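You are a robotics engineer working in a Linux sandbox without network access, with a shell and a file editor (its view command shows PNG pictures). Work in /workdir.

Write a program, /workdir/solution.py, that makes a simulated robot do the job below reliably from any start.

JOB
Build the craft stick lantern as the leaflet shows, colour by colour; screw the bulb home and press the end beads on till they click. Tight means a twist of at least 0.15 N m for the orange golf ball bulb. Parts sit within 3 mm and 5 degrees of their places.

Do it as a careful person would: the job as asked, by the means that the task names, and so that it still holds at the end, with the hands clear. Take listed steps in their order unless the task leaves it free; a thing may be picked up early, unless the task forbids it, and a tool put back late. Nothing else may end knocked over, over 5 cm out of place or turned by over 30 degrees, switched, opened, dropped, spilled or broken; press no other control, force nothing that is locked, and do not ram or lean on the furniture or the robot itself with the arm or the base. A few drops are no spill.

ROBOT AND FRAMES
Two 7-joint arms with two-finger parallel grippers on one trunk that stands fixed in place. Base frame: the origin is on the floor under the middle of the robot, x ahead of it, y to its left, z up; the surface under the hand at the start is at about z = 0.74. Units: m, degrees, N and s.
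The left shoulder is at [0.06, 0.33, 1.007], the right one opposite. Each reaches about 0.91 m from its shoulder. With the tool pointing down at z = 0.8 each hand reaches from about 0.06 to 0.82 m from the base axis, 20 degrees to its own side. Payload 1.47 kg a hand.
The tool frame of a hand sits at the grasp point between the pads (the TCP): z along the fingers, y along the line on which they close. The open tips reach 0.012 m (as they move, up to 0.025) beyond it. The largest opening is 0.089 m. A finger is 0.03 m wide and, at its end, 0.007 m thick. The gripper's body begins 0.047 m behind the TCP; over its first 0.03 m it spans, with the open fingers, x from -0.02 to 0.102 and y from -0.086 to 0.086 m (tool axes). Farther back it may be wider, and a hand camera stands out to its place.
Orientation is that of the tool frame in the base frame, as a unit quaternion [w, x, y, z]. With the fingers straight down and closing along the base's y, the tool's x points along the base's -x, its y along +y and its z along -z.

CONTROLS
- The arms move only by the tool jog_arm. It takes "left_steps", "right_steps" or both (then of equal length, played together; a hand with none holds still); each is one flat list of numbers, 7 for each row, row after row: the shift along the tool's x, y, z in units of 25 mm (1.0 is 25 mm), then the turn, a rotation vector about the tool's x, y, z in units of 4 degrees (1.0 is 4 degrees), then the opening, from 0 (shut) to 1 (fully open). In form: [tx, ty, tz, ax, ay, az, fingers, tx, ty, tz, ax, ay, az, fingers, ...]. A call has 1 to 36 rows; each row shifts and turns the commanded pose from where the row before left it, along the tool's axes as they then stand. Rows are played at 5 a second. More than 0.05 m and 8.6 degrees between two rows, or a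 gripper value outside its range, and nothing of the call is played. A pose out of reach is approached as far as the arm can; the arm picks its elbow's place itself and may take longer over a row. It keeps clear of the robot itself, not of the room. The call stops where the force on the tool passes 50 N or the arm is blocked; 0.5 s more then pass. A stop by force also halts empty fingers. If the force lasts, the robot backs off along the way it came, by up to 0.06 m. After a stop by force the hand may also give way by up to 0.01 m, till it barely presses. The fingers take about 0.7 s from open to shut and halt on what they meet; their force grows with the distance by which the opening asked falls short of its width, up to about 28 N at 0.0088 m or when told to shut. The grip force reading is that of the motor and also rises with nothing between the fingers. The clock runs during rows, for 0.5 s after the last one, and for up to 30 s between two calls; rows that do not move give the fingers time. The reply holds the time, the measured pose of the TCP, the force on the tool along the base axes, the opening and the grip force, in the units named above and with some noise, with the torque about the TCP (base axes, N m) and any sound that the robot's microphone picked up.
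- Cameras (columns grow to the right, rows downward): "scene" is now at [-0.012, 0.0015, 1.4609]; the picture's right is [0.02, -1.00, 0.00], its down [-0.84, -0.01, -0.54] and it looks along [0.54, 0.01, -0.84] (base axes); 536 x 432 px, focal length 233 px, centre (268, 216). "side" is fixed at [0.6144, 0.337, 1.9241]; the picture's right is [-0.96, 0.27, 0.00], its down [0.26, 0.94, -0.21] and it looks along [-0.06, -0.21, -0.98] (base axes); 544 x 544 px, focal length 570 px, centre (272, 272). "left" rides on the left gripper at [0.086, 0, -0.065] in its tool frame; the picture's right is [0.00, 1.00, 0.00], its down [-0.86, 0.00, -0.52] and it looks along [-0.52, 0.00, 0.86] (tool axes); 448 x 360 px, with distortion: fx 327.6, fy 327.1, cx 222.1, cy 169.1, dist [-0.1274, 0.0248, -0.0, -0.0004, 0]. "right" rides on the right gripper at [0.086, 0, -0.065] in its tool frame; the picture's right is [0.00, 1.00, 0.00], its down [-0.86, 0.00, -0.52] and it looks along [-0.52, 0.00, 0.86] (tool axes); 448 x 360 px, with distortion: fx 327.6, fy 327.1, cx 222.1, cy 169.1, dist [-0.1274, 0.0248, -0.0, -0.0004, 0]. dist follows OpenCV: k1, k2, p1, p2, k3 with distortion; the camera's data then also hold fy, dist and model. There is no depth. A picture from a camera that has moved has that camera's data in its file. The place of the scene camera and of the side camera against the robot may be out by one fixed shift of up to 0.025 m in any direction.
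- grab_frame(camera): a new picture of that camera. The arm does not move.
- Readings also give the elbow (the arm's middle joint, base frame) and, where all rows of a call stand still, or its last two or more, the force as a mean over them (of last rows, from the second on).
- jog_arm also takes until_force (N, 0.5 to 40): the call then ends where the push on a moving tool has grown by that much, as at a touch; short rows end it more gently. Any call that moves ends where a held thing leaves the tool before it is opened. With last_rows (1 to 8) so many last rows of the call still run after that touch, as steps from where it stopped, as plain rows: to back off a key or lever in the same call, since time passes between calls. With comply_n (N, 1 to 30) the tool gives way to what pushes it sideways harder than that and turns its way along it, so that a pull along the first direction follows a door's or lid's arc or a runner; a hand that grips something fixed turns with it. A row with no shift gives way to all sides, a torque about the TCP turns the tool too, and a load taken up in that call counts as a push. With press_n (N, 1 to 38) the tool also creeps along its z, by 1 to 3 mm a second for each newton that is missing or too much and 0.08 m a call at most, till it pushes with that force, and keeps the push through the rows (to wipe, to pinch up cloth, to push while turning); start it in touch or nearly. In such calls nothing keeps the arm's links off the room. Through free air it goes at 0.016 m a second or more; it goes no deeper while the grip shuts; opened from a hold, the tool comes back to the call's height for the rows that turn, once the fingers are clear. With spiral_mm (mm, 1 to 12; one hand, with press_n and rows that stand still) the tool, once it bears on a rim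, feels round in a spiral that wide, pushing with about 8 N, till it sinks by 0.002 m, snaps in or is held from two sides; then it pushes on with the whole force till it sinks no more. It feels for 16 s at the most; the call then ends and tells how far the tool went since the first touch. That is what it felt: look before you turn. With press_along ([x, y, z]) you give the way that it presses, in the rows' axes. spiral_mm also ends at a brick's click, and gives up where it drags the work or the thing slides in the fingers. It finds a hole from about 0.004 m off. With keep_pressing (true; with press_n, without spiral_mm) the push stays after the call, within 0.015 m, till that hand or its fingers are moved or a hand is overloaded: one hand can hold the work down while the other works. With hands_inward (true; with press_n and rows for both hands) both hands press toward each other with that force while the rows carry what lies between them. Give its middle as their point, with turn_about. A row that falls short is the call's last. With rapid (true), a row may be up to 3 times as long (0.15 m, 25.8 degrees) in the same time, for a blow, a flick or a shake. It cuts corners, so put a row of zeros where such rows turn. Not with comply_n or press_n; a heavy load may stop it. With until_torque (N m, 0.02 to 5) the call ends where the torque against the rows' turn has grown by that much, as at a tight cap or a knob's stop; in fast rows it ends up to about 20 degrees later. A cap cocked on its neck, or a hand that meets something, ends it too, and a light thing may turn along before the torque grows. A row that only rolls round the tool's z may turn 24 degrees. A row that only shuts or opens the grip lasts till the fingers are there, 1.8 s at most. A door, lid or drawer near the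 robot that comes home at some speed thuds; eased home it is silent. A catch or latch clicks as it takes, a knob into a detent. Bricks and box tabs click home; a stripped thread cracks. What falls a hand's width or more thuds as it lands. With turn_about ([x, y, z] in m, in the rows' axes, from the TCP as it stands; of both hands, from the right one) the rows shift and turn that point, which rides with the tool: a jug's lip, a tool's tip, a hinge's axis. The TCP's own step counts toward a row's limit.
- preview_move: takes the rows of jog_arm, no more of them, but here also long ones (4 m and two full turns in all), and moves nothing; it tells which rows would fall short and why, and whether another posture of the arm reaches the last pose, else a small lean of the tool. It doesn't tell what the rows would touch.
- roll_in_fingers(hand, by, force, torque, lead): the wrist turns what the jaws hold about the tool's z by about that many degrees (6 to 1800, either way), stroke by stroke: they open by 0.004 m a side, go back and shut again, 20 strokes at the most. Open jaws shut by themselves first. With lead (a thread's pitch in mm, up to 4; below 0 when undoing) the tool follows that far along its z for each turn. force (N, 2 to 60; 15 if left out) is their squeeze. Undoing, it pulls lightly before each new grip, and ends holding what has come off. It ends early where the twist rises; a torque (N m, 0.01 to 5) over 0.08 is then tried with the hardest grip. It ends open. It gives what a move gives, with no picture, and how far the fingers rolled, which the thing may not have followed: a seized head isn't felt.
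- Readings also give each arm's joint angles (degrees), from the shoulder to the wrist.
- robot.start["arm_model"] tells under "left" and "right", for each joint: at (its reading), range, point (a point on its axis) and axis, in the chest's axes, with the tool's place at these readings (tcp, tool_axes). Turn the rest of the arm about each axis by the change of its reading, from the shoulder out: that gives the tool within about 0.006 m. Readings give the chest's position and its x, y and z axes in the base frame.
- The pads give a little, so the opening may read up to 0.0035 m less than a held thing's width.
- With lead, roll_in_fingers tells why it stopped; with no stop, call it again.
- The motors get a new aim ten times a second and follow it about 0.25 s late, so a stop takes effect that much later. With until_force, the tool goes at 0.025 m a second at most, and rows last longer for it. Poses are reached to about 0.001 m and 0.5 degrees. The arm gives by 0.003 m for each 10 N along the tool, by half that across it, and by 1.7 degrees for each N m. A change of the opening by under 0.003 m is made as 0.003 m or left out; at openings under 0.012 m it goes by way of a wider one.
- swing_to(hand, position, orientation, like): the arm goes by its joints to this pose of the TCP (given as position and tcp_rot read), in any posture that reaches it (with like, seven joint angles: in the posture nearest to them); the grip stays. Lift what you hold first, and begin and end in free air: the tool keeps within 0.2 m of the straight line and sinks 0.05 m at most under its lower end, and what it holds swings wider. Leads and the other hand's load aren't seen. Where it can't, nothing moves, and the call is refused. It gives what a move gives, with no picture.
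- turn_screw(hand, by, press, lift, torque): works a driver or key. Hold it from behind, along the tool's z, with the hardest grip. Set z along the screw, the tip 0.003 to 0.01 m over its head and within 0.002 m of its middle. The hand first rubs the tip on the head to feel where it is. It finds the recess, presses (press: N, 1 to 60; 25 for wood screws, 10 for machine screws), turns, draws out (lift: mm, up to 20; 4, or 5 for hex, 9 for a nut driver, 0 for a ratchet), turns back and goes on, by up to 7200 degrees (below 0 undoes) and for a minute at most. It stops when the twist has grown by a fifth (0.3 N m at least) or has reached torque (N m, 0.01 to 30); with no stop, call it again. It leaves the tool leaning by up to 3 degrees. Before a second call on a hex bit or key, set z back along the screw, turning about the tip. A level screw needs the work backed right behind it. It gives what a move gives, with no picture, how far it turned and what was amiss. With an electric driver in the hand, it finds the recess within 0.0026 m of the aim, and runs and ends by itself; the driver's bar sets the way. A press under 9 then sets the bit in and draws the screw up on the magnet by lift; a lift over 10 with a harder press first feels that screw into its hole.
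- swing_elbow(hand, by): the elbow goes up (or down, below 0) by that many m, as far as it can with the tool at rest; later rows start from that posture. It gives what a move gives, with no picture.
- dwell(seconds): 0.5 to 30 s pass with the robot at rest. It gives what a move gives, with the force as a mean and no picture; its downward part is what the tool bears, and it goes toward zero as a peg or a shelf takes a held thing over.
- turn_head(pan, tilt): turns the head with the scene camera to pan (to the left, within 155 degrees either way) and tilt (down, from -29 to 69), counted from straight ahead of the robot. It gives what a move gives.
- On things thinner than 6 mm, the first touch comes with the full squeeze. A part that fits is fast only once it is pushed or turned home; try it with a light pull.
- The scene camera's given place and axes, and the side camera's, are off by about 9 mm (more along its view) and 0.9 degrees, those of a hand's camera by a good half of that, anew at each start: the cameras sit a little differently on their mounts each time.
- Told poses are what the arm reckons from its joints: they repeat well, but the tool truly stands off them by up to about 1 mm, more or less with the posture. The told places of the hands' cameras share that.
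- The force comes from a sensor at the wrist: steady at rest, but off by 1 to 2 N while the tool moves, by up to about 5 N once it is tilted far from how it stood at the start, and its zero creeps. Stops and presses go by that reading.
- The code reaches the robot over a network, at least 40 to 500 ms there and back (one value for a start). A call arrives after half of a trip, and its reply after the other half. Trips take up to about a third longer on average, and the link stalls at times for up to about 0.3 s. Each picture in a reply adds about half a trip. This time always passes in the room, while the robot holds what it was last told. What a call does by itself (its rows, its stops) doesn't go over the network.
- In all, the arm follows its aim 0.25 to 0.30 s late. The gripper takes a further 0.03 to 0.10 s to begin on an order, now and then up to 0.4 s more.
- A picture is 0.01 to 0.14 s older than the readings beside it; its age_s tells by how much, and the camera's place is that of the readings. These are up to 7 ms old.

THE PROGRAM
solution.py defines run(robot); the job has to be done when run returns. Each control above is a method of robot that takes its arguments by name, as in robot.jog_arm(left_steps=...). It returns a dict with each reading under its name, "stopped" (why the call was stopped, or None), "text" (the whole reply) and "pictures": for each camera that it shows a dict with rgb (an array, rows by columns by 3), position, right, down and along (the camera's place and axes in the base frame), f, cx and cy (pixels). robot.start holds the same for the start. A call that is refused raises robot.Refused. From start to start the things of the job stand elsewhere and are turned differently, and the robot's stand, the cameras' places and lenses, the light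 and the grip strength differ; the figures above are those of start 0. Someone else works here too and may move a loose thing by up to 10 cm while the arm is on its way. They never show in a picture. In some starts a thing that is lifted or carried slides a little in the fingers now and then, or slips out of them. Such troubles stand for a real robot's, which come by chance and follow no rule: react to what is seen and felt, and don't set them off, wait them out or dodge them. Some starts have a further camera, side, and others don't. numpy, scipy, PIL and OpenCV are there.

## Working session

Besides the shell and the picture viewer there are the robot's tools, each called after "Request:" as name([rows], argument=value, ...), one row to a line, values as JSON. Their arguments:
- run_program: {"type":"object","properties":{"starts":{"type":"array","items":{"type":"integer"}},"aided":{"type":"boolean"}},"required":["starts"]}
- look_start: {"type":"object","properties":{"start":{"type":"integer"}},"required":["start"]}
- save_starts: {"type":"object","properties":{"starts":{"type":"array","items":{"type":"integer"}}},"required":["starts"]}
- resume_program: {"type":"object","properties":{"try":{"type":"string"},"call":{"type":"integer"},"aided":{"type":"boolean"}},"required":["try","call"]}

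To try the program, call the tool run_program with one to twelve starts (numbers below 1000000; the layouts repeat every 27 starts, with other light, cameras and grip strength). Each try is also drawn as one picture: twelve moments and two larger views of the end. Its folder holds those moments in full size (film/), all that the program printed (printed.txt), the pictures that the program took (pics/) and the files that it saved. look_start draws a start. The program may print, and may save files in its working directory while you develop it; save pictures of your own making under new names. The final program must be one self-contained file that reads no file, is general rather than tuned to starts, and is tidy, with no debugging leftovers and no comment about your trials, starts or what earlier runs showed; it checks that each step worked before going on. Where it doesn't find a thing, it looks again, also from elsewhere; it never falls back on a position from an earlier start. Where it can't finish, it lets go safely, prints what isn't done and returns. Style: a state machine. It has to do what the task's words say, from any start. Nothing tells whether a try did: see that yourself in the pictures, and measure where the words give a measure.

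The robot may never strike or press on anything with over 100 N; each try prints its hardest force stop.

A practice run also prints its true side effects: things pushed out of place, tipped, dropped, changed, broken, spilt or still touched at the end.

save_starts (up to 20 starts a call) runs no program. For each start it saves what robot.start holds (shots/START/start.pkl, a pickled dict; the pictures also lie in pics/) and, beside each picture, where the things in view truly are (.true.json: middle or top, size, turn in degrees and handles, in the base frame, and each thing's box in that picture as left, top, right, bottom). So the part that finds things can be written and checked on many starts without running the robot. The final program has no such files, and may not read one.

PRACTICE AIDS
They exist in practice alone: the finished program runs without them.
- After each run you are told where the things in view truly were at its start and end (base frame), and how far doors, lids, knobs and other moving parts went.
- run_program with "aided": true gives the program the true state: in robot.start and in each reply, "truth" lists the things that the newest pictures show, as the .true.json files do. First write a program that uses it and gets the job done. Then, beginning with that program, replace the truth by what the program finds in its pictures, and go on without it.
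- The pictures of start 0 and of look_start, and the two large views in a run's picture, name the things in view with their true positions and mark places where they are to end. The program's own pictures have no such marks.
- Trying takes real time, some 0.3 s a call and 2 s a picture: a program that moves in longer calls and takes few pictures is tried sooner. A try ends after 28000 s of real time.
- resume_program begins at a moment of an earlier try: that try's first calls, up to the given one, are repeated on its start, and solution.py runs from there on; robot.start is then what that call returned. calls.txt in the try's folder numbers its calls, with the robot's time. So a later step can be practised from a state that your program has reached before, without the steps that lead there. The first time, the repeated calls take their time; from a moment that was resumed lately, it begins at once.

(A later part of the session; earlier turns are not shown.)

View /workdir/dev/v2.png

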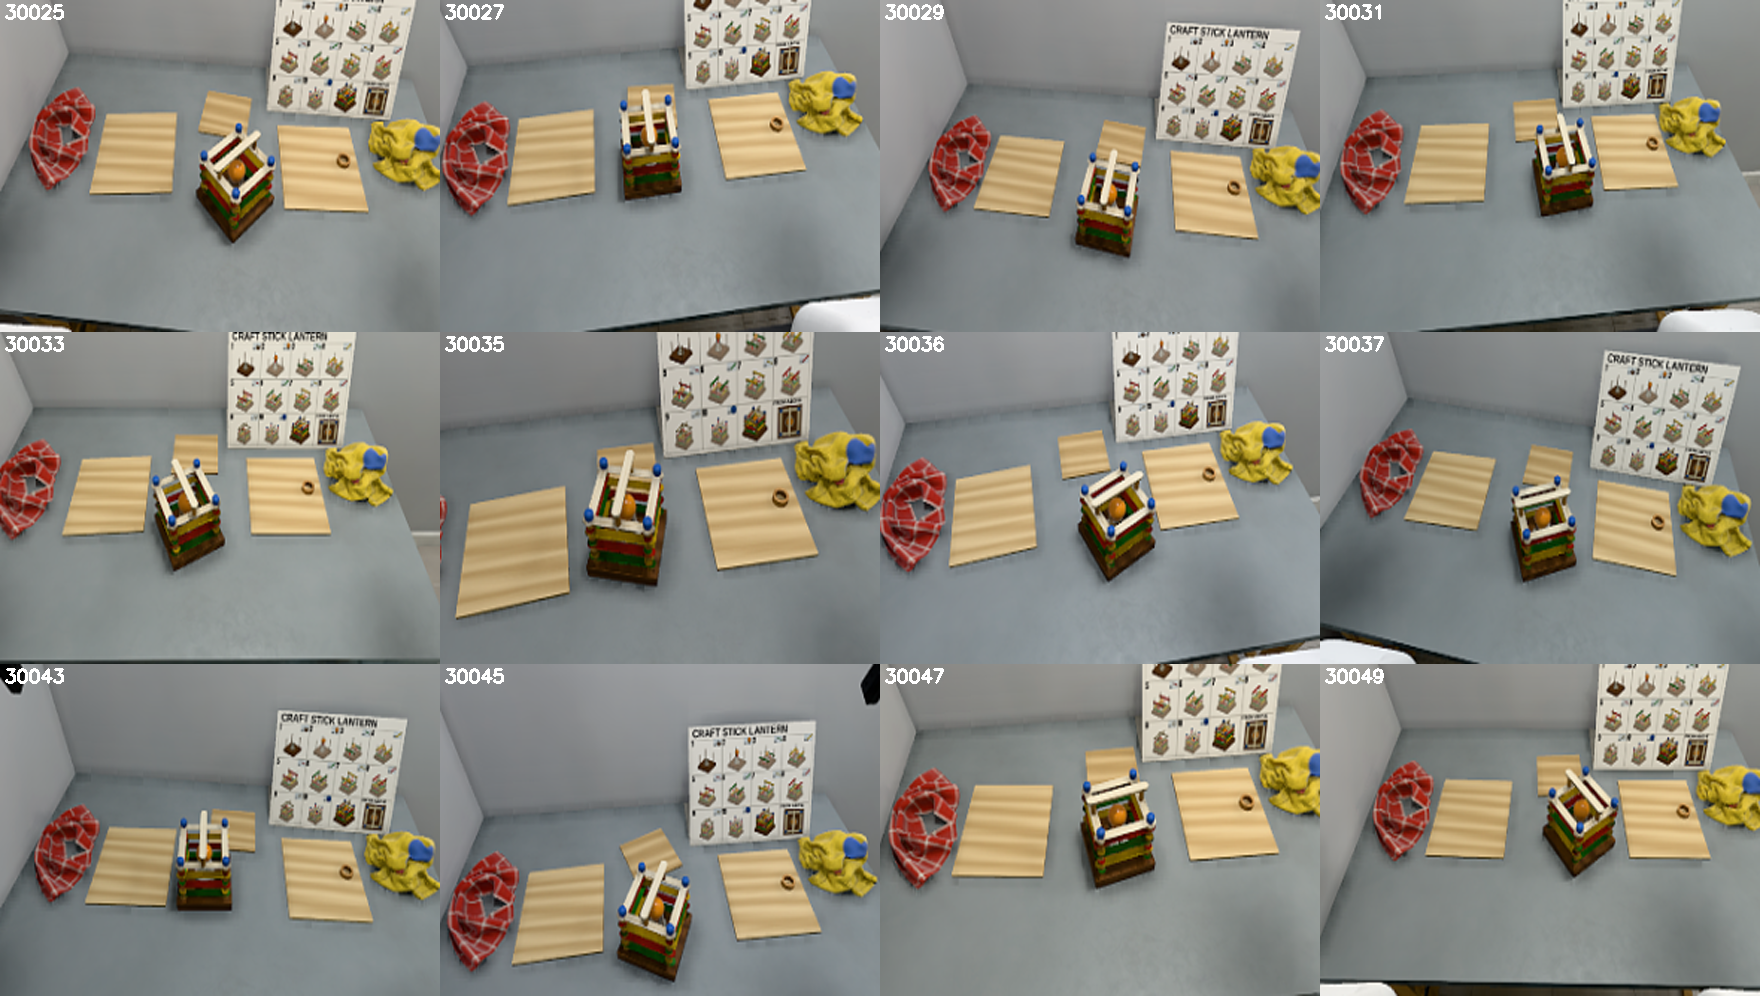

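View /workdir/dev/v3.png

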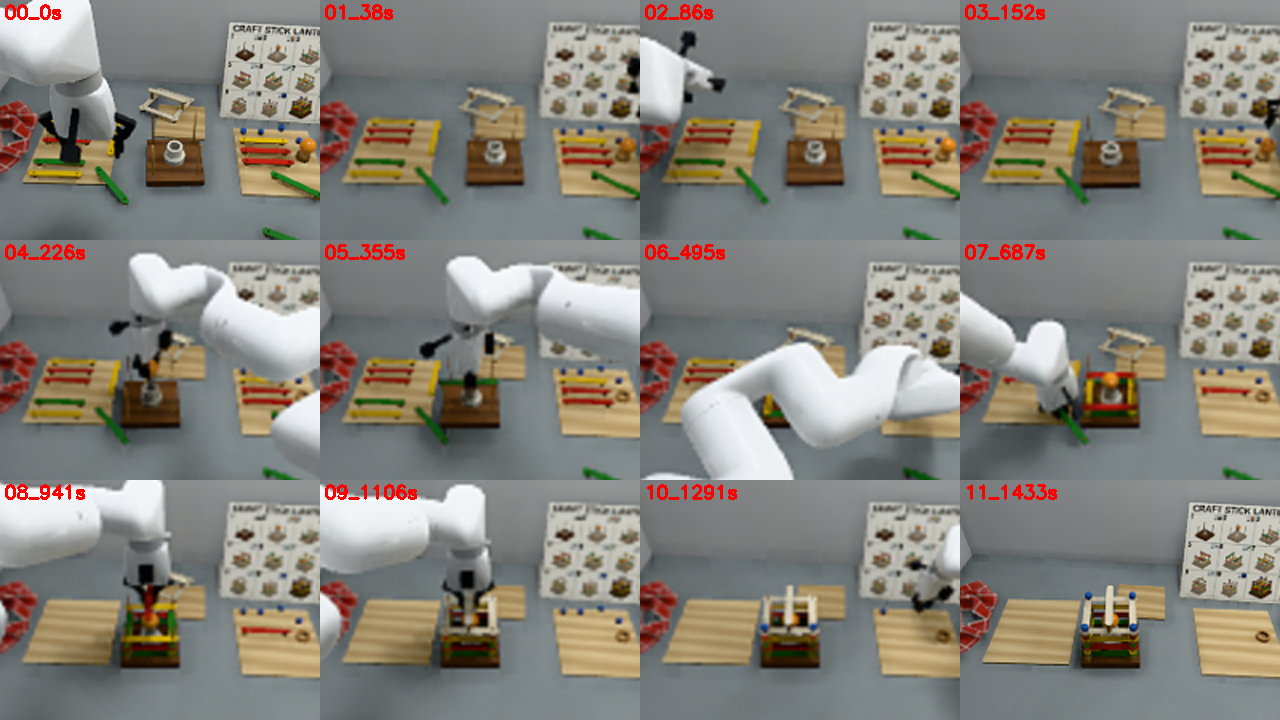

